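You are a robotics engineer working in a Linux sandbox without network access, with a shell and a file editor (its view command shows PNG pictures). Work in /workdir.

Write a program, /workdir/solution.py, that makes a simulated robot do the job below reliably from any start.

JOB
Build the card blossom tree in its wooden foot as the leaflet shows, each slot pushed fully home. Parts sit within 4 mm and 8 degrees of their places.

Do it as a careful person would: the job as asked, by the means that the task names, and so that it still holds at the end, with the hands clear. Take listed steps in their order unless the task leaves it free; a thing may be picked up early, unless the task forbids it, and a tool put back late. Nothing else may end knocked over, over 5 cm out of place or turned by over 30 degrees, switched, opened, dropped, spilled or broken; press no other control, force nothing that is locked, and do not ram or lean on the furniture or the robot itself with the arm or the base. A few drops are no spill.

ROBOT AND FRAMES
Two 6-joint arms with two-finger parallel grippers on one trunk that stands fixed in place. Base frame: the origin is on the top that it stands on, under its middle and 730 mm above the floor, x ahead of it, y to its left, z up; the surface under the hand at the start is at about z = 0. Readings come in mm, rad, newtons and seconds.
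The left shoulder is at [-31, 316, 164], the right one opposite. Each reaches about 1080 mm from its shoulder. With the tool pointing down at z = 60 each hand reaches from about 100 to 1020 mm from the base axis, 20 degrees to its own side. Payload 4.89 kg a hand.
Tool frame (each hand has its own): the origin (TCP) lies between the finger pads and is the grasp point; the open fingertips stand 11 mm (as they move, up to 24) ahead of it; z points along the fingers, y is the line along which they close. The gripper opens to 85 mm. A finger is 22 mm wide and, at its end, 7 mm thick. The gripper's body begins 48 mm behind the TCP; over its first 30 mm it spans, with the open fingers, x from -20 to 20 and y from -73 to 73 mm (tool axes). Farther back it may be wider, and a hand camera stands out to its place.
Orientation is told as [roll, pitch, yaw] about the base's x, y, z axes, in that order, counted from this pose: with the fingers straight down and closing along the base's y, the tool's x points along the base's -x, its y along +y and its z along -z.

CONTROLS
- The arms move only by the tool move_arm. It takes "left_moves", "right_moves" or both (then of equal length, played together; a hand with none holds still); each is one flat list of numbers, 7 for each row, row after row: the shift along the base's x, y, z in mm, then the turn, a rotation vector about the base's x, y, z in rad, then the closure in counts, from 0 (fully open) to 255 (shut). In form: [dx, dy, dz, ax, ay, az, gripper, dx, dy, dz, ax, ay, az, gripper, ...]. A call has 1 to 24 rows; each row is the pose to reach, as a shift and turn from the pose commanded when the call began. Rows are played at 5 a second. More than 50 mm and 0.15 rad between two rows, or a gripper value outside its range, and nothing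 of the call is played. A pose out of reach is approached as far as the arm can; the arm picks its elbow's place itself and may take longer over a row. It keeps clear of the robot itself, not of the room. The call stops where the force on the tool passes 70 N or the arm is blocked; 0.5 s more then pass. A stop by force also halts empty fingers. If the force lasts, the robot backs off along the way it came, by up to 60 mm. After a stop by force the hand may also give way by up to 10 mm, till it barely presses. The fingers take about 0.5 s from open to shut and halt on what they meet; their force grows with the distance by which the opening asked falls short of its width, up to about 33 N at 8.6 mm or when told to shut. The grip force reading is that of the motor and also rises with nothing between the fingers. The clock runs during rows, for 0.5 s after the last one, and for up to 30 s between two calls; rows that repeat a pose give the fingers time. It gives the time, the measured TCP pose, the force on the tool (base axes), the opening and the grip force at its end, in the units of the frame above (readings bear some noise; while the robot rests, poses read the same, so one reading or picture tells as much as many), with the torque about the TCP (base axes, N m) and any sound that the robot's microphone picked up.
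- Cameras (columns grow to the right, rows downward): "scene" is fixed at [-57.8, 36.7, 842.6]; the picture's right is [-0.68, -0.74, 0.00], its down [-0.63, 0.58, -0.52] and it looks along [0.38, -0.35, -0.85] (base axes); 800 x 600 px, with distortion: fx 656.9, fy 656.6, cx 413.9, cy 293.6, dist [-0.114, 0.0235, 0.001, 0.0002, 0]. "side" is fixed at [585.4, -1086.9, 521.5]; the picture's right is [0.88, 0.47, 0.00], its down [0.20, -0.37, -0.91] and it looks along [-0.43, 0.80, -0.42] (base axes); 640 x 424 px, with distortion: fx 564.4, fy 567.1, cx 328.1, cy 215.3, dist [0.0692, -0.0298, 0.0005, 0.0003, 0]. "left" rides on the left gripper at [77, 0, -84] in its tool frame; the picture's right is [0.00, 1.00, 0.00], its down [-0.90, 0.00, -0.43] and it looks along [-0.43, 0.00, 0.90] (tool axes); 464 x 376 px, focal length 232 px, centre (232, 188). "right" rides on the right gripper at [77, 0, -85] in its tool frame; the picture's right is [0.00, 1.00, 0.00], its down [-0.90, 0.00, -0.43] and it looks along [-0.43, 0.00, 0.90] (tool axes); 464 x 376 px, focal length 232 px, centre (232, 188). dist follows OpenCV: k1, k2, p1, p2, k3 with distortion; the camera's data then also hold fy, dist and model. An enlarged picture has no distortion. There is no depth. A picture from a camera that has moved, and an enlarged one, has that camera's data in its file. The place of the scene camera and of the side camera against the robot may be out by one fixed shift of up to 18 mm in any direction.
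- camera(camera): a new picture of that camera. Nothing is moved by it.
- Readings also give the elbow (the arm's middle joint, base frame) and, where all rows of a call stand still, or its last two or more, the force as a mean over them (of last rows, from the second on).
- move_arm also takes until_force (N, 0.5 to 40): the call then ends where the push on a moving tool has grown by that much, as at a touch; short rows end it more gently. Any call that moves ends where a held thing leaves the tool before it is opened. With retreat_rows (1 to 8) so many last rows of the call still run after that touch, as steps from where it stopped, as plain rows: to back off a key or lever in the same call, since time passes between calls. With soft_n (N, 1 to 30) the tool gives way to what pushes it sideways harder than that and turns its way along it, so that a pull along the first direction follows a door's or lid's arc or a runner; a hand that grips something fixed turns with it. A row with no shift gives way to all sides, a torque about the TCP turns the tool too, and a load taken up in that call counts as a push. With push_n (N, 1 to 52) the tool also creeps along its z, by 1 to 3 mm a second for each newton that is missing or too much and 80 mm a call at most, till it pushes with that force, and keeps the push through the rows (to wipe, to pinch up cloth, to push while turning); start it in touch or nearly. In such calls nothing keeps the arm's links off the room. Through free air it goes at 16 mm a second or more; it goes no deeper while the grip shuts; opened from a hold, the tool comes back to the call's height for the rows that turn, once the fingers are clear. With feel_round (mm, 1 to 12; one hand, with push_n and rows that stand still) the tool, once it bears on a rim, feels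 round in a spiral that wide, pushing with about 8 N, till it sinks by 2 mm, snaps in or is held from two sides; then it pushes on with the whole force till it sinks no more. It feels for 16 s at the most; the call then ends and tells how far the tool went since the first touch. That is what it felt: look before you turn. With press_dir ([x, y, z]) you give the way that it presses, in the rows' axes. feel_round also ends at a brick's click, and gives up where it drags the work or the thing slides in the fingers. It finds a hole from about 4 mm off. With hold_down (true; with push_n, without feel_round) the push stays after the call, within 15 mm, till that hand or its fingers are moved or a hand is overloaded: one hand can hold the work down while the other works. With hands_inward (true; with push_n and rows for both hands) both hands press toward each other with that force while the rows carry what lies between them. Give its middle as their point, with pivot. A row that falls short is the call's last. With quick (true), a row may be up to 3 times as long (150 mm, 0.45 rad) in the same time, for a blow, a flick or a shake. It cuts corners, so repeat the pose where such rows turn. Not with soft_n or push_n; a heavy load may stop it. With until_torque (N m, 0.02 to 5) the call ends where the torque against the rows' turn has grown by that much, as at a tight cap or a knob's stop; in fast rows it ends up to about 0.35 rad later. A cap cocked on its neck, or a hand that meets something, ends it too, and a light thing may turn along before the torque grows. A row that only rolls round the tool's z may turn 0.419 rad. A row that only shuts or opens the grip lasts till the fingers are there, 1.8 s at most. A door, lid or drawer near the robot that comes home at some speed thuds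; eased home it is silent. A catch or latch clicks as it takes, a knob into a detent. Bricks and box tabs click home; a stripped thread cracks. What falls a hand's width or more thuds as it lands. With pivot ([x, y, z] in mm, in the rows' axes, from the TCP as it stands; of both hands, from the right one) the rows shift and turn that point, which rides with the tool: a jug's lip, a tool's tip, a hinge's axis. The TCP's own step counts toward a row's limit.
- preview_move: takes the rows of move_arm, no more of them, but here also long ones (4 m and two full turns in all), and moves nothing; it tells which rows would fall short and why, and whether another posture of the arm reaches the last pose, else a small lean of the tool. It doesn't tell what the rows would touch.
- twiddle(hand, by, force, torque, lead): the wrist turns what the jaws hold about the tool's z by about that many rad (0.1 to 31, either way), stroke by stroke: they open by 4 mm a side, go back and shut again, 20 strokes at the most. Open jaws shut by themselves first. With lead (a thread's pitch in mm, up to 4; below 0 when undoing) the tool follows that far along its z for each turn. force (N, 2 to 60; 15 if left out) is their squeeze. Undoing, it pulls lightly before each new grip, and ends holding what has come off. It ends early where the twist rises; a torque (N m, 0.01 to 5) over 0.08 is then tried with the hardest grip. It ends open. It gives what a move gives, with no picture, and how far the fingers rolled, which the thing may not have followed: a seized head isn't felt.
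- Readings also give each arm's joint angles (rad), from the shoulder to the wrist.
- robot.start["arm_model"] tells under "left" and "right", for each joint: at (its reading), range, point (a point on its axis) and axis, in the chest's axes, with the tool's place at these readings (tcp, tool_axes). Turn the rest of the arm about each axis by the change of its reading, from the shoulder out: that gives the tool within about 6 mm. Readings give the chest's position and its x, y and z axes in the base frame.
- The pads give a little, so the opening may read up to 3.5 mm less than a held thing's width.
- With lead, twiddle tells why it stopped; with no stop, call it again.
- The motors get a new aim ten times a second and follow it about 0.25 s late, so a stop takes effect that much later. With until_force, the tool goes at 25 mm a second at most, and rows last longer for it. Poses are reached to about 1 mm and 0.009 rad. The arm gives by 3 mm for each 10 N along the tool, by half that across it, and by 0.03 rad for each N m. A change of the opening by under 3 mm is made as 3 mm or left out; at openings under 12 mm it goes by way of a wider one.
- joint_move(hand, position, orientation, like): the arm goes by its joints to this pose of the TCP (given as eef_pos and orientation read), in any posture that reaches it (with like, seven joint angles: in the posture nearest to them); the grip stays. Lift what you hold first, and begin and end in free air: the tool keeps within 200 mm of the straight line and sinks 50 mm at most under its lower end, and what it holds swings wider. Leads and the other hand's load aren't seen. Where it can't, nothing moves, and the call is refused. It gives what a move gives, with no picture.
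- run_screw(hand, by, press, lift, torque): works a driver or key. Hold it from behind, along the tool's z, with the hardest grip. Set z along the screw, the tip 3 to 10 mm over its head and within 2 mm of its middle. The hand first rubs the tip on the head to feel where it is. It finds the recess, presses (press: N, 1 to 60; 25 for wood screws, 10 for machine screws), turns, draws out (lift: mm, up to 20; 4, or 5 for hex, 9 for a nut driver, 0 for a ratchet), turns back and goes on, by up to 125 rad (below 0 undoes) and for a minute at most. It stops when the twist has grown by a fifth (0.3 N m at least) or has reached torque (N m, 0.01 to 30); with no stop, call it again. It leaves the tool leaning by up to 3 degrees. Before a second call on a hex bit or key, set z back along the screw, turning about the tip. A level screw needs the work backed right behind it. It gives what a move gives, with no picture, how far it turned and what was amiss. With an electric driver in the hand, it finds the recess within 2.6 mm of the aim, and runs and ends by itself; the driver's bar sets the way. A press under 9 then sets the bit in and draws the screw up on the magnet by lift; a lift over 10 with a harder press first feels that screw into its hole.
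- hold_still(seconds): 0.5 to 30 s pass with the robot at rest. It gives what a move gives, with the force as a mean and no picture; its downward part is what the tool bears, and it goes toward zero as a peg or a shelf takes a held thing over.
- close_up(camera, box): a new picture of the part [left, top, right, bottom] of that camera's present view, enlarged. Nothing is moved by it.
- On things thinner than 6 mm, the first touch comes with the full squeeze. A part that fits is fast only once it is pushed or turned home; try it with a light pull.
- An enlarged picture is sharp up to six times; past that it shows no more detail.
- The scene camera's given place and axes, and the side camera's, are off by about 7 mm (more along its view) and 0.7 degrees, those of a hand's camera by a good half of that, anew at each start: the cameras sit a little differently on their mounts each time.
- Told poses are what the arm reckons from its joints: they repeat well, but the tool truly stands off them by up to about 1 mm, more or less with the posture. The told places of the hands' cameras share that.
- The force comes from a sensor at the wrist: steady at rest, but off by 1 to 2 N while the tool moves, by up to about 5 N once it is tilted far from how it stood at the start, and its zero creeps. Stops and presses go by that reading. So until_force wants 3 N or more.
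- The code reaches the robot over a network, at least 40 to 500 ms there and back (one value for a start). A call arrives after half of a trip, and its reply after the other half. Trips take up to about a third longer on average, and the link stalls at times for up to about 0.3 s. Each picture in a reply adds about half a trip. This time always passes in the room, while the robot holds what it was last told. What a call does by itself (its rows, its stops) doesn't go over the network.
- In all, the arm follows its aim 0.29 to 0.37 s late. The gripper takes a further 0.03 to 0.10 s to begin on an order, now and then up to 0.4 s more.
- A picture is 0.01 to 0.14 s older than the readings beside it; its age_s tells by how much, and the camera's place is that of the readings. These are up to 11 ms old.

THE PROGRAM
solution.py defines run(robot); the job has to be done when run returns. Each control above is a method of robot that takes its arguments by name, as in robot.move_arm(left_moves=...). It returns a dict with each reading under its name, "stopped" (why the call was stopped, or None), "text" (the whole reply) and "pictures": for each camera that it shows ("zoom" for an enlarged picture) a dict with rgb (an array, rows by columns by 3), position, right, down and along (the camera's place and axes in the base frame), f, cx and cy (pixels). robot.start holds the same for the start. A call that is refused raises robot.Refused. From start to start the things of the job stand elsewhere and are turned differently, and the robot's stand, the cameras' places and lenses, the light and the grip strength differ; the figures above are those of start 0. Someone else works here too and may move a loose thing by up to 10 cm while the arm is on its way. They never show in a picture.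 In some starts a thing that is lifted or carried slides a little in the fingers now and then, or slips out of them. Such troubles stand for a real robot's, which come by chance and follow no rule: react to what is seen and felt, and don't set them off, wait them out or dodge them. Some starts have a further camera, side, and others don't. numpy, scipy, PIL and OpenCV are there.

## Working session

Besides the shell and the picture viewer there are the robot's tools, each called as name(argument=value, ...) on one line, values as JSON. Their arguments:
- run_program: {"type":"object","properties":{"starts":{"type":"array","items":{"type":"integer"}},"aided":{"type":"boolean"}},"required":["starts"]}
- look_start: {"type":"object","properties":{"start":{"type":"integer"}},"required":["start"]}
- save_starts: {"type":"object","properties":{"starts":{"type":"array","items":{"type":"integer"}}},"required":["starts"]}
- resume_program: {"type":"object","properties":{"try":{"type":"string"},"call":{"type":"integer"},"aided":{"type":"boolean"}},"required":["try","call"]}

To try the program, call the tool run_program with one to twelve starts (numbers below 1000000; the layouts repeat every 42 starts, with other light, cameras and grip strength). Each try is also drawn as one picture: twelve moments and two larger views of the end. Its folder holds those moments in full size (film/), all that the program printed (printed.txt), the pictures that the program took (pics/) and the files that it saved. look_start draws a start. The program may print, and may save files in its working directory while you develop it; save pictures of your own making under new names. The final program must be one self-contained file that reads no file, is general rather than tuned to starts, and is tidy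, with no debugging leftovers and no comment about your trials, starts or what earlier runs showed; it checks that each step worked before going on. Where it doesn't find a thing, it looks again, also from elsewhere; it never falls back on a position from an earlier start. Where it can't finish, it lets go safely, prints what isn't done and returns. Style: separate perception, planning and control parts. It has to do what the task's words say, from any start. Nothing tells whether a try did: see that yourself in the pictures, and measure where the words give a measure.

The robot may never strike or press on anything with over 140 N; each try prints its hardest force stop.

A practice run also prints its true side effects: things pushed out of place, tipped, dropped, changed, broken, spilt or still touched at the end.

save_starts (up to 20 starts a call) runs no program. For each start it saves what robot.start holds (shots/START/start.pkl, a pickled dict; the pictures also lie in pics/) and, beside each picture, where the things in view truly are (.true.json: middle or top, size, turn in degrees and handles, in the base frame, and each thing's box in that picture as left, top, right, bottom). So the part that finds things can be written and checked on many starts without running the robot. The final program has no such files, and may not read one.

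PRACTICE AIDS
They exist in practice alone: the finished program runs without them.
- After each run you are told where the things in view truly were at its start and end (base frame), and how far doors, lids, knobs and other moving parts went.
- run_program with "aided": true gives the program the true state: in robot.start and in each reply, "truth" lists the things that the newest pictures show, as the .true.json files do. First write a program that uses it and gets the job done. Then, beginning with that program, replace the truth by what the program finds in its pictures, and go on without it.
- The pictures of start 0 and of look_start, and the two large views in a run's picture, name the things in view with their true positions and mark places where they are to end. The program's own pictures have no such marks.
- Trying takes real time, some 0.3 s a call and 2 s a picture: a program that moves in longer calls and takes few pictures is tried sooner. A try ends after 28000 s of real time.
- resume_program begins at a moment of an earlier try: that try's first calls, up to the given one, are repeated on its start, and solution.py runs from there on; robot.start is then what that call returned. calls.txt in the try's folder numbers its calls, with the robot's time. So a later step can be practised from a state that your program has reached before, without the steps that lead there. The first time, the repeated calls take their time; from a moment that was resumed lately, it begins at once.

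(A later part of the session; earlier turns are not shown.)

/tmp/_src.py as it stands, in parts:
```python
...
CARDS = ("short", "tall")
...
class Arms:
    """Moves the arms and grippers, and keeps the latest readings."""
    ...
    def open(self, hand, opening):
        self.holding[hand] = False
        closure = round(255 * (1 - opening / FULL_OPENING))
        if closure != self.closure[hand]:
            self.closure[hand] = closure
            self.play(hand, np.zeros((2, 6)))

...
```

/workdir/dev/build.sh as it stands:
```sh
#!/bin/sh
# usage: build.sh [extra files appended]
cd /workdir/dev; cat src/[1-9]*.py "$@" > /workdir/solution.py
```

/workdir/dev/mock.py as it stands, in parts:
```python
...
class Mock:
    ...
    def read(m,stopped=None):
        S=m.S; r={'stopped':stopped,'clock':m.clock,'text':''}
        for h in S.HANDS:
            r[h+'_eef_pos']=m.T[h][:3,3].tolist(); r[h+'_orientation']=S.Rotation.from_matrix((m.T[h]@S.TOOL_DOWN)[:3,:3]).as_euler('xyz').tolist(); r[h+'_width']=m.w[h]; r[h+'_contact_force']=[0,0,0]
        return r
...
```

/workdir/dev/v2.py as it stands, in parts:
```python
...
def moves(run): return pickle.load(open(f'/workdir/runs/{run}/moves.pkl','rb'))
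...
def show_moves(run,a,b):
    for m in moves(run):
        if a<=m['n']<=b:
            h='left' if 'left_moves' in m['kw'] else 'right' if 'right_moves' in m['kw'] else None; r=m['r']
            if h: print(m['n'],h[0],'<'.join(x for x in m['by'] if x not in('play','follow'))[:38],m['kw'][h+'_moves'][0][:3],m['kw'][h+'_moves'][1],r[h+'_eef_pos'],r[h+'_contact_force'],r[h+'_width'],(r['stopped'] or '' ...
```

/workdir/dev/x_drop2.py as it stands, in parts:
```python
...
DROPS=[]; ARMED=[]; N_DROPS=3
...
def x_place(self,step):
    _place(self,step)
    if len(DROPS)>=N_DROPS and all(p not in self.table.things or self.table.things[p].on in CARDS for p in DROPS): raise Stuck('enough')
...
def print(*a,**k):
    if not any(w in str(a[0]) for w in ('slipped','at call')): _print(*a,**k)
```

View /tmp/a.png

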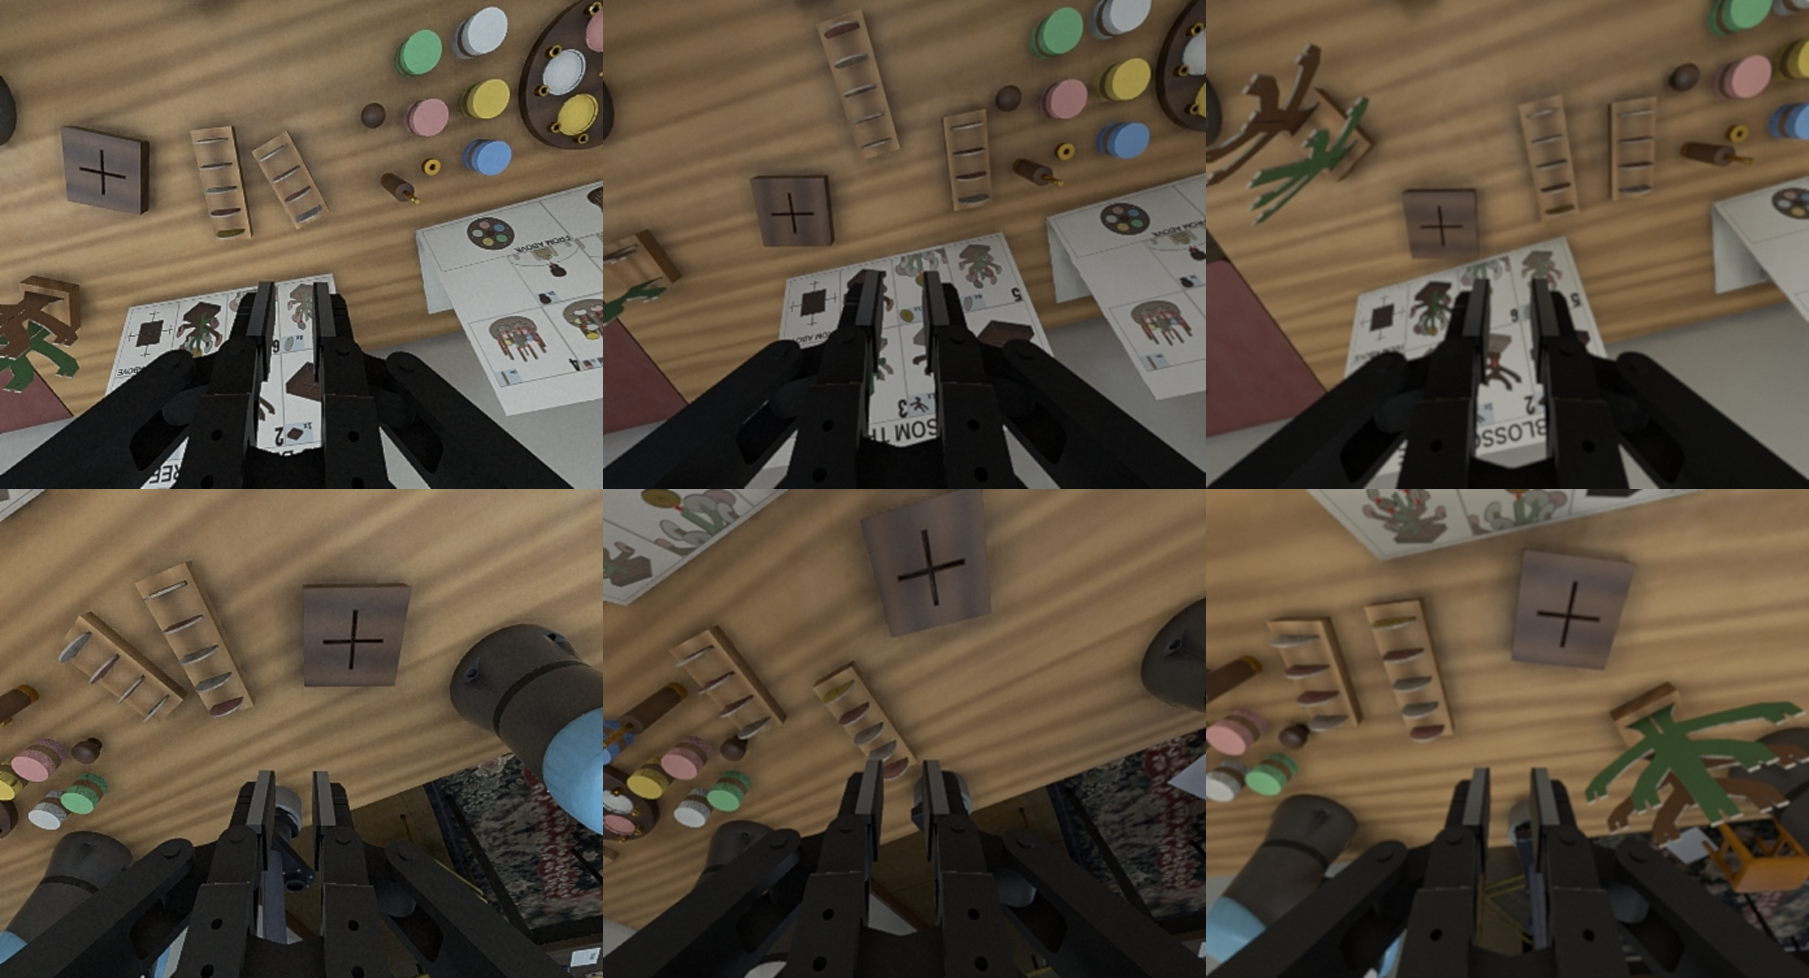

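```bash
cd /workdir/dev; sed -n 1,30p x_drop.py | cut -c1-220
```

```text
# ---------------- development: let discs fall on purpose ----------------
DROPS=[]; ARMED=[]; N_DROPS=3
_place=Job.place
def x_place(self,step):
    if step.part not in CARDS and step.part not in DROPS and len(DROPS)<N_DROPS: DROPS.append(step.part); ARMED.append(step.hand)
    _place(self,step)
    if len(DROPS)>=N_DROPS and all(p not in self.table.things or self.table.things[p].on in CARDS for p in DROPS): raise Stuck('enough')
Job.place=x_place
_send=Arms.send
def x_send(self,control,hand,rows,**o):
    if ARMED and ARMED[0]==hand and 'follow' in callers() and 'travel' in callers() and len(rows)>=7:
        ARMED.clear(); k=np.random.default_rng(int(abs(self.height(hand)*10))).integers(1,len(rows)-4); c=np.full(len(rows),255); c[k:k+3]=190
        print('  drop at',(self.tool(hand)[:3,3]+rows[k+2][:3]).round(),'call',self.robot.n)
        control(**{f'{hand}_moves':np.c_[rows,c].ravel().tolist()}); return self.robot.hold_still(seconds=1.)
    return _send(self,control,hand,rows,**o)
Arms.send=x_send
_grip=Arms.grip
def x_grip(self,hand,width=CARD_THICKNESS):
    r=_grip(self,hand,width)
    if width>10: print('  pinch',round(self.width(hand),1))
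    return r
Arms.grip=x_grip
_ly=Sight.fallen_pose
def x_ly(self,scene,name,pictures):
    r=_ly(self,scene,name,pictures)
    if r is None: NONE.append(1)
    else: print('  fallen',len(NONE),scene.things[name].pose[:3,3].round(),r[:3,3].round(),round(np.degrees(np.arccos(min(1,abs(r[2,1])))))); NONE.clear()
    return r
```

```bash
cd /workdir/dev; python3 - <<'E'
s=open('x_drop2.py').read()
s=s.replace("def x_place(self,step):\n","def x_place(self,step):\n    if step.part not in CARDS and step.part not in DROPS and len(DROPS)==1: DROPS.append(step.part); ARMED.append(step.hand)\n")
s=s.replace("and len(DROPS)<N_DROPS:\n        DROPS","and len(DROPS) in (0,2):\n        DROPS")
a=open('x_drop.py').read(); i=a.index('_send=Arms.send'); j=a.index('_grip=Arms.grip')
s+=a[i:j]
open('x_drop3.py','w').write(s)
E
export OMP_NUM_THREADS=1 OPENBLAS_NUM_THREADS=1; ./build.sh; timeout 300 python3 mock_drop.py 1 9 | cut -c1-200; ./build.sh x_log.py x_drop3.py; cp -r src src_041
```

```text
1 0 calls 465 real 18 [18. 18. 49.] ['fell [ 393. -191.   25.] 20', 'The tree is built.']
9 0 calls 512 real 21 [23.  4. 46.] ['fell [ 263. -245.    2.] 28', 'The tree is built.']
```

run_program(starts=[3,11,21,32,14,26])

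```text
start 3: the program ran to its end; ended at 1451 s after 622 calls; force stops 0; side effects: none; picture: runs/041_start3/film.png
truly, at the start (base frame, mm): tree foot middle [278.0, -303.0, 16.0], turned 61.0 degrees; short trunk card middle [292.0, -526.0, 93.0], turned -101.0 degrees; tall trunk card middle [361.0, -539.0, 113.0], turned -101.0 degrees; blossom disc middle [199.0, -136.0, 35.0], turned -66.0 degrees; blossom disc middle [234.0, -121.0, 35.0], turned -66.0 degrees; blossom disc middle [269.0, -105.0, 35.0], turned -66.0 degrees; blossom disc middle [303.0, -90.0, 35.0], turned -66.0 degrees; blossom disc middle [338.0, -74.0, 35.0], turned -66.0 degrees; blossom disc middle [321.0, 42.0, 35.0], turned -92.0 degrees; blossom disc middle [359.0, 41.0, 35.0], turned -92.0 degrees; blossom disc middle [397.0, 39.0, 35.0], turned -92.0 degrees; blossom disc middle [435.0, 38.0, 35.0], turned -92.0 degrees; leaflet middle [568.0, -250.0, 133.0], turned -100.0 degrees; trunk stand middle [325.0, -532.0, 15.0], turned -101.0 degrees; blossom rack middle [378.0, 40.0, 12.0], turned -92.0 degrees; middle post middle [375.0, 143.0, 72.0], turned 90.0 degrees
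truly, at the end (base frame, mm): tree foot middle [278.0, -303.0, 16.0], turned 61.0 degrees; short trunk card middle [278.0, -303.0, 95.0], turned 61.0 degrees; tall trunk card middle [278.0, -303.0, 115.0], turned -29.0 degrees; blossom disc middle [227.0, -395.0, 137.0], turned -29.0 degrees; blossom disc middle [235.0, -120.0, 35.0], turned -66.0 degrees; blossom disc middle [269.0, -105.0, 35.0], turned -66.0 degrees; blossom disc middle [329.0, -211.0, 137.0], turned -29.0 degrees; blossom disc middle [339.0, -74.0, 35.0], turned -66.0 degrees; blossom disc middle [322.0, 42.0, 35.0], turned -92.0 degrees; blossom disc middle [378.0, 38.0, 38.0], turned -92.0 degrees; blossom disc middle [398.0, 39.0, 35.0], turned -92.0 degrees; blossom disc middle [436.0, 38.0, 35.0], turned -92.0 degrees
  drop disc 3 of rack4 [356.  41. 118.] call 167
Setback: the hand missed disc 3 of rack4.
  fallen 0 [360.  41.  35.] [378.  39.  39.] 38
  sweep l [-19. -29.   0.] lean 20 call 192
  fallen 0 [359.  10.  26.] [378.  40.  38.] 37
  sweep l [-19. -29.   0.] lean 20 call 209
  fallen 0 [359.  10.  26.] [378.  39.  38.] 38
  sweep l [-19. -29.   0.] lean 20 call 226
  fallen 0 [359.  10.  26.] [378.  39.  39.] 37
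  sweep l [-19. -29.   0.] lean 20 call 243
  fallen 0 [359.  10.  26.] [378.  38.  38.] 37
  sweep l [-19. -29.   0.] lean 20 call 260
  fallen 0 [359.   9.  26.] [378.  38.  38.] 38
  sweep l [-19. -29.   0.] lean 20 call 277
  fallen 0 [358.   9.  26.] [378.  38.  38.] 38
Setback: the hand missed disc 2 of rack4.
Setback: the hand missed disc 2 of rack4.
Setback: the hand missed disc 2 of rack4.
  drop at [ 314. -182.  302.] call 349
Setback: the hand missed disc 4 of rack5.
  fallen 2 [ 312. -173.    2.] [ 310. -172.    2.] 0
  sweep l [32. 13.  0.] lean 20 call 425
  fallen 0 [ 343. -159.    2.] [ 339. -161.    1.] 0
  sweep l [35.  0.  0.] lean 20 call 450
  fallen 0 [ 374. -161.    1.] [ 369. -162.    2.] 0
  pinch 50.0
  drop disc 1 of rack5 [ 204. -135.  136.] call 560
Setback: the hand missed disc 1 of rack5.
  fallen 0 [ 202. -136.   35.] [ 205. -133.   50.] 90
Stopping: enough.
Not done: disc 3 of rack4 None; disc 4 of rack5 short; disc 1 of rack5 short.
r0.2/0.7 r0.3/0.6 r-0.8/0.7 l-0.1
min score 0.47 calls 622 real 2287 clock 1451.3

start 11: the program ran to its end; ended at 934 s after 496 calls; force stops 0; side effects: none; picture: runs/041_start11/film.png
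truly, at the start (base frame, mm): tree foot middle [315.0, -150.0, 16.0], turned -93.0 degrees; short trunk card middle [380.0, -431.0, 93.0], turned -99.0 degrees; tall trunk card middle [450.0, -441.0, 113.0], turned -99.0 degrees; blossom disc middle [212.0, -2.0, 35.0], turned -91.0 degrees; blossom disc middle [250.0, -3.0, 35.0], turned -91.0 degrees; blossom disc middle [288.0, -4.0, 35.0], turned -91.0 degrees; blossom disc middle [326.0, -5.0, 35.0], turned -91.0 degrees; blossom disc middle [364.0, -5.0, 35.0], turned -91.0 degrees; blossom disc middle [293.0, 137.0, 35.0], turned -84.0 degrees; blossom disc middle [331.0, 141.0, 35.0], turned -84.0 degrees; blossom disc middle [369.0, 144.0, 35.0], turned -84.0 degrees; blossom disc middle [407.0, 148.0, 35.0], turned -84.0 degrees; leaflet middle [584.0, -52.0, 133.0], turned -96.0 degrees; trunk stand middle [413.0, -436.0, 15.0], turned -99.0 degrees; middle post middle [375.0, 243.0, 72.0], turned 90.0 degrees; leaflet middle [574.0, 483.0, 133.0], turned -90.0 degrees
truly, at the end (base frame, mm): tree foot middle [315.0, -150.0, 16.0], turned -93.0 degrees; short trunk card middle [315.0, -150.0, 95.0], turned -3.0 degrees; tall trunk card middle [315.0, -150.0, 115.0], turned 87.0 degrees; blossom disc middle [322.0, -46.0, 137.0], turned -3.0 degrees; blossom disc middle [251.0, -3.0, 35.0], turned -91.0 degrees; blossom disc middle [288.0, -4.0, 35.0], turned -91.0 degrees; blossom disc middle [326.0, -5.0, 35.0], turned -91.0 degrees; blossom disc middle [364.0, -5.0, 35.0], turned -91.0 degrees; blossom disc middle [294.0, 137.0, 35.0], turned -84.0 degrees; blossom disc middle [211.0, -144.0, 137.0], turned -93.0 degrees; blossom disc middle [420.0, -156.0, 137.0], turned -93.0 degrees; blossom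 disc middle [408.0, 148.0, 35.0], turned -84.0 degrees
  drop disc 2 of rack4 [366. 145.  87.] call 193
Setback: the hand missed disc 2 of rack4.
  fallen 0 [370. 145.  35.] [368. 146.  51.] 89
  drop at [314.  25. 262.] call 279
Setback: the hand missed disc 3 of rack4.
  fallen 2 [336.  54.  25.] [336.  54.  26.] 87
  drop disc 5 of rack5 [210.  -2. 105.] call 399
Setback: the hand missed disc 5 of rack5.
  fallen 0 [213.  -3.  35.] [231.  -1.  39.] 38
  pinch 49.8
Stopping: enough.
Not done: disc 2 of rack4 short; disc 3 of rack4 short; disc 5 of rack5 tall.
l-0.2/0.7 r0.1/0.7 l1.9*/0.7 l0.3/0.7 l0.7
min score 0.45 calls 496 real 1558 clock 934.3

start 21: the program ran to its end; ended at 1418 s after 620 calls; force stops 0; side effects: none; picture: runs/041_start21/film.png
truly, at the start (base frame, mm): tree foot middle [218.0, -59.0, 16.0], turned 174.0 degrees; short trunk card middle [367.0, -232.0, 93.0], turned -77.0 degrees; tall trunk card middle [435.0, -215.0, 113.0], turned -77.0 degrees; blossom disc middle [161.0, 81.0, 35.0], turned -91.0 degrees; blossom disc middle [199.0, 80.0, 35.0], turned -91.0 degrees; blossom disc middle [237.0, 80.0, 35.0], turned -91.0 degrees; blossom disc middle [275.0, 79.0, 35.0], turned -91.0 degrees; blossom disc middle [313.0, 78.0, 35.0], turned -91.0 degrees; blossom disc middle [186.0, 182.0, 35.0], turned -54.0 degrees; blossom disc middle [217.0, 204.0, 35.0], turned -54.0 degrees; blossom disc middle [248.0, 226.0, 35.0], turned -54.0 degrees; blossom disc middle [279.0, 248.0, 35.0], turned -54.0 degrees; leaflet middle [617.0, -49.0, 133.0], turned -89.0 degrees; middle post middle [375.0, 343.0, 72.0], turned 90.0 degrees; leaflet middle [574.0, 583.0, 133.0], turned -90.0 degrees; trunk stand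 middle [399.0, -224.0, 15.0], turned -77.0 degrees
truly, at the end (base frame, mm): tree foot middle [218.0, -59.0, 16.0], turned 174.0 degrees; short trunk card middle [217.0, -59.0, 95.0], turned -6.0 degrees; tall trunk card middle [218.0, -59.0, 115.0], turned 84.0 degrees; blossom disc middle [129.0, 84.0, 16.0], turned -97.0 degrees; blossom disc middle [198.0, 79.0, 35.0], turned -91.0 degrees; blossom disc middle [236.0, 79.0, 35.0], turned -91.0 degrees; blossom disc middle [113.0, -48.0, 137.0], turned -96.0 degrees; blossom disc middle [312.0, 78.0, 35.0], turned -91.0 degrees; blossom disc middle [185.0, 181.0, 35.0], turned -54.0 degrees; blossom disc middle [195.0, 124.0, 16.0], turned -10.0 degrees; blossom disc middle [322.0, -70.0, 137.0], turned -96.0 degrees; blossom disc middle [278.0, 248.0, 35.0], turned -55.0 degrees
  held tall [-2.9 -0.2 -0.1  0.1 -0.1  0.1]
Setback: tall did not go into its slot.
  drop disc 3 of rack4 [252. 228. 131.] call 204
  held disc 3 of rack4 [-0.3 -0.  14.7 -0.   0.1 -0. ]
Setback: disc 3 of rack4 did not go into its slot.
  drop at [208. 104. 268.] call 286
Setback: the hand missed disc 2 of rack4.
  fallen 2 [192. 124.  15.] [193. 123.  17.] 39
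  sweep r [108.  21.   0.] lean 20 call 358
  fallen 0 [300. 144.   2.] [279. 119.  16.] 57
  drop disc 5 of rack5 [164.  80.  99.] call 405
Setback: the hand missed disc 5 of rack5.
  fallen 0 [160.  79.  35.] [131.  83.  16.] 38
  sweep l [-25.  25.   0.] lean 20 call 432
  fallen 1 [106. 108.   2.] [131.  83.  16.] 38
  sweep l [-25.  25.   0.] lean 20 call 467
  fallen 0 [106. 108.   2.] [131.  83.  17.] 38
  sweep l [-25.  25.   0.] lean 20 call 495
  fallen 0 [106. 108.   2.] [131.  83.  17.] 38
  sweep l [-25.  25.   0.] lean 20 call 517
  fallen 0 [106. 108.   2.] [131.  83.  17.] 38
  sweep l [-25.  25.   0.] lean 20 call 539
  fallen 0 [106. 108.   2.] [131.  83.  17.] 38
  sweep l [-25.  25.   0.] lean 20 call 561
  fallen 0 [106. 108.   2.] [131.  83.  16.] 38
Stopping: enough.
Not done: disc 3 of rack4 short; disc 2 of rack4 None; disc 5 of rack5 None.
l0.1/0.7 l65.0* l0.2/0.7 l-4.4 l0.2/0.7 l-0.5
min score 0.61 calls 620 real 2248 clock 1417.9

start 32: the program ran to its end; ended at 1035 s after 435 calls; force stops 0; side effects: none; picture: runs/041_start32/film.png
truly, at the start (base frame, mm): tree foot middle [224.0, -254.0, 16.0], turned 62.0 degrees; short trunk card middle [399.0, -486.0, 93.0], turned -120.0 degrees; tall trunk card middle [459.0, -522.0, 113.0], turned -120.0 degrees; blossom disc middle [228.0, -65.0, 35.0], turned -101.0 degrees; blossom disc middle [265.0, -72.0, 35.0], turned -101.0 degrees; blossom disc middle [303.0, -79.0, 35.0], turned -101.0 degrees; blossom disc middle [340.0, -86.0, 35.0], turned -101.0 degrees; blossom disc middle [378.0, -93.0, 35.0], turned -101.0 degrees; blossom disc middle [272.0, 22.0, 35.0], turned -78.0 degrees; blossom disc middle [309.0, 30.0, 35.0], turned -78.0 degrees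; blossom disc middle [346.0, 38.0, 35.0], turned -78.0 degrees; blossom disc middle [383.0, 46.0, 35.0], turned -78.0 degrees; leaflet middle [596.0, -163.0, 133.0], turned -96.0 degrees; trunk stand middle [427.0, -503.0, 15.0], turned -120.0 degrees; blossom rack middle [328.0, 34.0, 12.0], turned -78.0 degrees; blossom rack middle [303.0, -79.0, 12.0], turned -101.0 degrees
truly, at the end (base frame, mm): tree foot middle [224.0, -254.0, 16.0], turned 62.0 degrees; short trunk card middle [224.0, -253.0, 95.0], turned -118.0 degrees; tall trunk card middle [223.0, -253.0, 115.0], turned -28.0 degrees; blossom disc middle [228.0, -65.0, 35.0], turned -101.0 degrees; blossom disc middle [265.0, -72.0, 35.0], turned -101.0 degrees; blossom disc middle [303.0, -79.0, 35.0], turned -101.0 degrees; blossom disc middle [340.0, -86.0, 35.0], turned -101.0 degrees; blossom disc middle [378.0, -93.0, 35.0], turned -101.0 degrees; blossom disc middle [271.0, 24.0, 35.0], turned -77.0 degrees; blossom disc middle [308.0, 33.0, 35.0], turned -77.0 degrees; blossom disc middle [381.0, -185.0, 1.0], turned 112.0 degrees; blossom disc middle [382.0, 50.0, 35.0], turned -77.0 degrees
  drop disc 2 of rack4 [349.  40. 149.] call 171
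Setback: the hand missed disc 2 of rack4.
  fallen 0 [345.  39.  35.] [327.  35.  39.] 36
  sweep l [ 25. -25.   0.] lean 0 call 198
  fallen 0 [352.  11.  26.] [329.  35.  39.] 38
  sweep l [ 25. -25.   0.] lean 0 call 219
  fallen 0 [353.  10.  26.] [329.  35.  39.] 37
  sweep l [ 25. -25.   0.] lean 0 call 240
  fallen 0 [353.  10.  26.] [328.  35.  39.] 38
  sweep l [ 25. -25.   0.] lean 0 call 261
  fallen 0 [353.  10.  26.] [328.  35.  40.] 37
  sweep l [ 25. -25.   0.] lean 0 call 282
  fallen 0 [353.  10.  26.] [328.  34.  39.] 38
  sweep l [ 25. -25.   0.] lean 0 call 303
  fallen 0 [352.   9.  26.] [327.  34.  39.] 37
  pinch 49.7
Setback: the hand missed disc 2 of rack4.
Setback: the hand missed disc 2 of rack4.
Setback: the hand missed disc 2 of rack4.
Stopping: there is no way to go on.
Not done: disc 2 of rack4 right.
r0.1/0.7 r0.1/0.7
min score 0.56 calls 435 real 1855 clock 1034.4

start 14: the program ran to its end; ended at 1228 s after 613 calls; force stops 0; side effects: none; picture: runs/041_start14/film.png
truly, at the start (base frame, mm): tree foot middle [144.0, -157.0, 16.0], turned 13.0 degrees; short trunk card middle [296.0, -373.0, 93.0], turned -93.0 degrees; tall trunk card middle [367.0, -376.0, 113.0], turned -93.0 degrees; blossom disc middle [222.0, 35.0, 35.0], turned -106.0 degrees; blossom disc middle [259.0, 25.0, 35.0], turned -106.0 degrees; blossom disc middle [296.0, 14.0, 35.0], turned -106.0 degrees; blossom disc middle [332.0, 4.0, 35.0], turned -106.0 degrees; blossom disc middle [369.0, -6.0, 35.0], turned -106.0 degrees; blossom disc middle [256.0, 238.0, 35.0], turned -91.0 degrees; blossom disc middle [294.0, 238.0, 35.0], turned -91.0 degrees; blossom disc middle [332.0, 238.0, 35.0], turned -91.0 degrees; blossom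 disc middle [370.0, 237.0, 35.0], turned -91.0 degrees; leaflet middle [535.0, -79.0, 133.0], turned -94.0 degrees; middle post middle [375.0, 343.0, 72.0], turned 90.0 degrees; blossom rack middle [313.0, 238.0, 12.0], turned -91.0 degrees; brass collar middle [370.0, 413.0, 8.0], turned 90.0 degrees
truly, at the end (base frame, mm): tree foot middle [144.0, -157.0, 16.0], turned 13.0 degrees; short trunk card middle [144.0, -157.0, 95.0], turned 103.0 degrees; tall trunk card middle [144.0, -157.0, 115.0], turned -167.0 degrees; blossom disc middle [42.0, -181.0, 137.0], turned 103.0 degrees; blossom disc middle [259.0, 25.0, 35.0], turned -106.0 degrees; blossom disc middle [295.0, 15.0, 35.0], turned -106.0 degrees; blossom disc middle [331.0, 4.0, 35.0], turned -106.0 degrees; blossom disc middle [368.0, -6.0, 35.0], turned -106.0 degrees; blossom disc middle [254.0, 238.0, 35.0], turned -91.0 degrees; blossom disc middle [120.0, -55.0, 137.0], turned 13.0 degrees; blossom disc middle [167.0, -260.0, 137.0], turned 13.0 degrees; blossom disc middle [368.0, 236.0, 35.0], turned -91.0 degrees
  drop disc 2 of rack4 [290. 238.  94.] call 177
Setback: the hand missed disc 2 of rack4.
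  fallen 0 [292. 238.  35.] [311. 238.  39.] 37
  sweep l [-19. -29.   0.] lean 0 call 204
  fallen 0 [291. 209.  26.] [311. 238.  39.] 38
  sweep l [-19. -29.   0.] lean 0 call 221
  fallen 0 [291. 209.  26.] [311. 237.  38.] 37
  pinch 50.0
  drop at [356.  39. 296.] call 337
Setback: the hand missed disc 3 of rack4.
  fallen 2 [378.  51.   2.] [377.  51.   1.] 0
  pinch 50.0
  drop disc 5 of rack5 [219.  36. 147.] call 512
Setback: the hand missed disc 5 of rack5.
  fallen 0 [221.  35.  35.] [239.  30.  39.] 37
  pinch 49.7
Stopping: enough.
Not done: disc 2 of rack4 short; disc 3 of rack4 short; disc 5 of rack5 tall.
l0.2/0.7 l0.1/0.7 l-1.1/0.7 l-1.5/0.8 l-0.3
min score 0.37 calls 613 real 2098 clock 1228.5

start 26: the program ran to its end; ended at 1313 s after 597 calls; force stops 0; side effects: none; picture: runs/041_start26/film.png
truly, at the start (base frame, mm): tree foot middle [304.0, -388.0, 16.0], turned 2.0 degrees; short trunk card middle [302.0, -658.0, 93.0], turned -109.0 degrees; tall trunk card middle [368.0, -681.0, 113.0], turned -109.0 degrees; blossom disc middle [185.0, -245.0, 35.0], turned -90.0 degrees; blossom disc middle [223.0, -245.0, 35.0], turned -90.0 degrees; blossom disc middle [261.0, -245.0, 35.0], turned -90.0 degrees; blossom disc middle [299.0, -244.0, 35.0], turned -90.0 degrees; blossom disc middle [337.0, -244.0, 35.0], turned -90.0 degrees; blossom disc middle [227.0, -148.0, 35.0], turned -87.0 degrees; blossom disc middle [265.0, -146.0, 35.0], turned -87.0 degrees; blossom disc middle [302.0, -144.0, 35.0], turned -87.0 degrees; blossom disc middle [340.0, -142.0, 35.0], turned -87.0 degrees; leaflet middle [570.0, -410.0, 133.0], turned -81.0 degrees; trunk stand middle [333.0, -669.0, 15.0], turned -109.0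 degrees; middle post middle [375.0, 43.0, 72.0], turned 90.0 degrees; leaflet middle [574.0, 283.0, 133.0], turned -90.0 degrees
truly, at the end (base frame, mm): tree foot middle [304.0, -388.0, 16.0], turned 2.0 degrees; short trunk card middle [304.0, -388.0, 95.0], turned 92.0 degrees; tall trunk card middle [304.0, -388.0, 115.0], turned -178.0 degrees; blossom disc middle [233.0, -359.0, 20.0], turned 92.0 degrees; blossom disc middle [224.0, -245.0, 35.0], turned -90.0 degrees; blossom disc middle [262.0, -245.0, 35.0], turned -90.0 degrees; blossom disc middle [308.0, -493.0, 137.0], turned -178.0 degrees; blossom disc middle [338.0, -244.0, 35.0], turned -90.0 degrees; blossom disc middle [226.0, -148.0, 35.0], turned -87.0 degrees; blossom disc middle [264.0, -148.0, 35.0], turned -87.0 degrees; blossom disc middle [301.0, -284.0, 137.0], turned 2.0 degrees; blossom disc middle [340.0, -142.0, 35.0], turned -87.0 degrees
  drop disc 3 of rack4 [ 304. -144.  132.] call 173
Setback: the hand missed disc 3 of rack4.
  fallen 0 [ 302. -144.   35.] [ 284. -146.   38.] 37
  sweep l [ 19. -29.   0.] lean 0 call 202
  fallen 0 [ 303. -175.   26.] [ 284. -146.   38.] 37
  sweep l [ 19. -29.   0.] lean 0 call 223
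  fallen 0 [ 303. -175.   26.] [ 284. -146.   39.] 36
  sweep l [ 19. -29.   0.] lean 0 call 246
  fallen 0 [ 303. -175.   26.] [ 284. -146.   39.] 37
  sweep l [ 19. -29.   0.] lean 0 call 269
  fallen 0 [ 303. -176.   26.] [ 284. -147.   40.] 37
  sweep l [ 19. -29.   0.] lean 0 call 290
Setback: the left arm fell short of its aim.
  sweep r [ 19. -29.   0.] lean 0 call 301
  fallen 0 [ 304. -176.   26.] [ 304. -159.   26.] 0
  pinch 50.0
  drop at [ 288. -323.  300.] call 419
Setback: the hand missed disc 5 of rack5.
  fallen 2 [ 233. -361.   20.] [ 233. -360.   21.] 53
  drop disc 2 of rack5 [ 305. -244.  149.] call 521
Setback: the hand missed disc 2 of rack5.
  fallen 0 [ 302. -245.   35.] [ 304. -245.   49.] 90
Stopping: enough.
Not done: disc 3 of rack4 short; disc 5 of rack5 None; disc 2 of rack5 short.
r-0.2/0.7 r-0.4/0.7 l0.5*/0.7 r-0.5
min score 0.45 calls 597 real 2107 clock 1313.1
```

```bash
cd /workdir/dev; ./py <<'E'
M=moves('041_start32'); n=[m['n'] for m in M if 'pinch' in m['by']]
show_moves('041_start32',n[-5],n[-1]+1)
n=[m['n'] for m in M if 'take_over' in m['by'] and 'let_go' in m['by']]
show_moves('041_start32',n[0]-3,n[0])
print(); show_moves('041_start21',436,446)
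E
```

```text
342 r send<shift<go_to_height<pinch<perform [-0.0, -0.0, -5.83] 6 [331.1, 32.8, 50.3] [-0.5, -0.1, 2.0] 58.3 
343 r send<shift<pinch<perform<build [0.0, 0.0, 1.0] 1 [331.2, 32.7, 51.0] [-0.1, -0.4, 0.7] 58.3 
344 r send<open<grip<pinch<perform [0.0, 0.0, 0.0] 2 [330.8, 32.6, 51.7] [-0.5, -0.2, 3.3] 49.7 
346 r send<shift<lift<pinch<perform [0.0, 0.0, 50.0] 8 [330.6, 32.5, 101.6] [-0.5, 0.2, 0.4] 49.7 
347 r send<shift<go_to_height<rise<lift [0.0, 0.0, 120.0] 13 [330.5, 32.4, 220.9] [0.5, -0.8, 0.6] 49.7 
369 l send<shift<go_to_height<take_over<perf [-0.0, -0.0, -59.97] 15 [411.4, -175.1, 329.1] [-1.1, 0.4, -0.3] 16.9 
370 l send<open<grip<take_over<perform [0.0, 0.0, 0.0] 2 [410.8, -175.0, 329.2] [-3.9, -0.4, -0.1] 4.7 
372 l send<open<release<let_go<take_over [0.0, 0.0, 0.0] 2 [411.1, -175.0, 329.2] [-1.5, -0.4, -0.4] 16.9 

437 l send<travel<go_to<reach_down [-34.23, 13.46, -35.61] 13 [104.3, 107.5, 119.9] [2.0, 0.3, 0.7] 0.0 
438 l send<shift<reach_down<sweep<perform [-0.0, -0.0, -60.0] 11 [104.4, 107.6, 60.2] [1.6, 0.8, 0.8] 0.0 
439 l send<shift<sweep<perform<build [24.75, -24.75, -0.0] 8 [129.2, 83.0, 60.1] [1.7, 0.6, 0.6] 0.0 
440 l send<shift<go_to_height<sweep<perform [-0.0, -0.0, -16.86] 17 [129.2, 82.7, 44.3] [1.7, 0.3, 1.7] 0.0 stopped in row 17 (left hand):
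441 l send<shift<sweep<perform<build [-24.75, 24.75, 0.0] 12 [104.4, 107.4, 33.6] [2.3, 0.3, 0.6] 0.0 
442 l send<shift<end_stroke<sweep<perform [0.0, 0.0, 60.0] 7 [104.0, 107.7, 93.6] [2.1, 0.3, 0.1] 0.0 
443 l send<open<release<end_stroke<sweep [0.0, 0.0, 0.0] 2 [104.0, 107.6, 93.5] [2.0, 0.4, 0.1] 16.8 
445 l send<travel<visit<examine [8.29, -4.15, 31.33] 17 [112.4, 103.3, 124.8] [1.9, 0.5, 0.3] 16.8 
```

View /workdir/runs/041_start32/film.png

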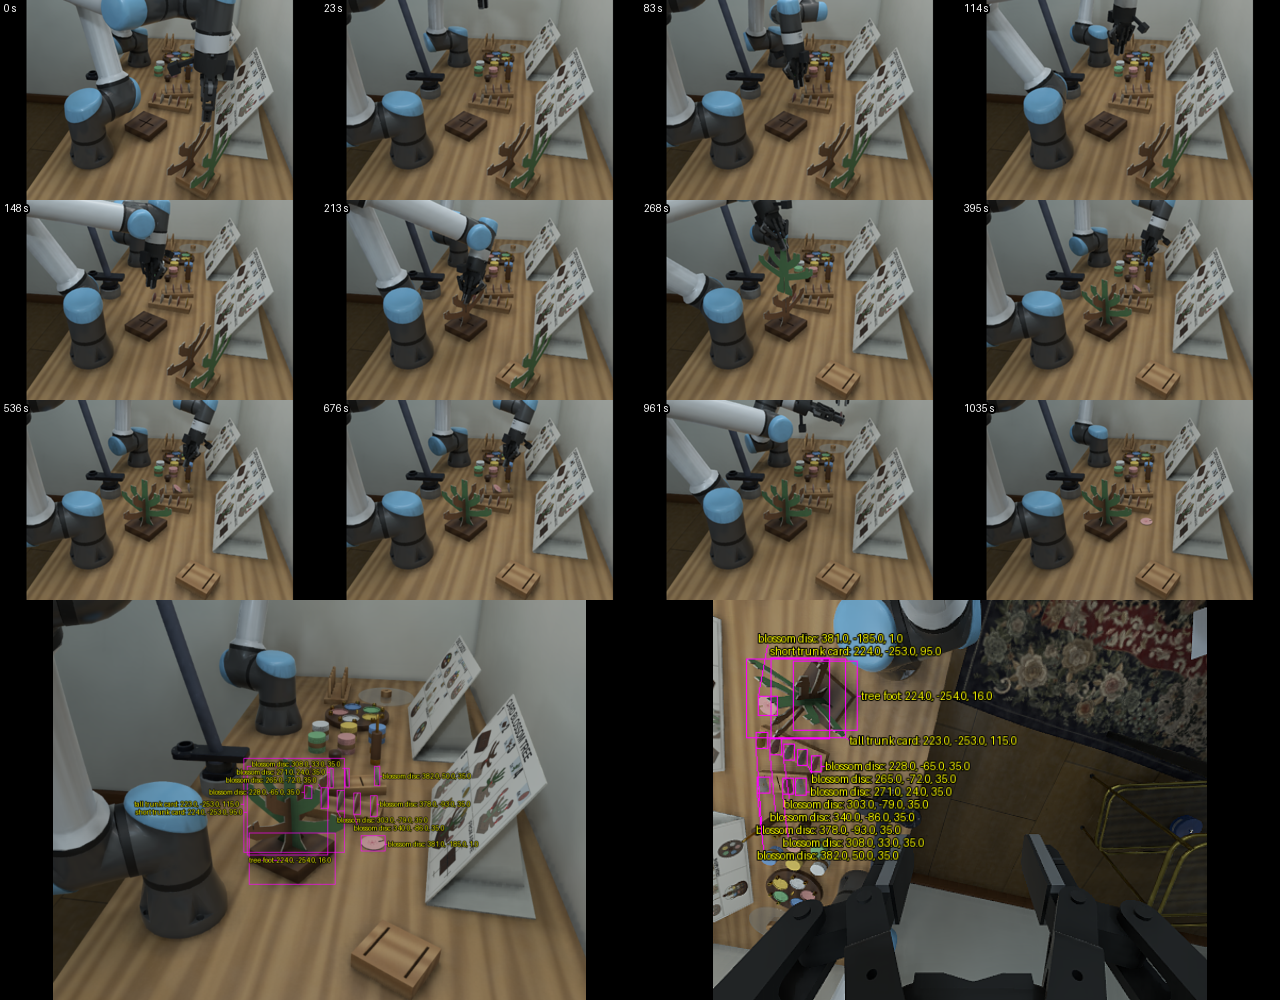

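```bash
cd /workdir; wc -l dev/src/*; cat dev/build.sh
```

```text
   102 dev/src/10_geometry.py
   192 dev/src/20_kit.py
   144 dev/src/30_robot.py
   224 dev/src/40_scene.py
   292 dev/src/50_edges.py
   240 dev/src/55_sight.py
   230 dev/src/60_paths.py
   621 dev/src/65_job_plan.py
   165 dev/src/70_control.py
   560 dev/src/80_job.py
  2770 total
#!/bin/sh
# usage: build.sh [extra files appended]
cd /workdir/dev; cat src/[1-9]*.py "$@" > /workdir/solution.py
```

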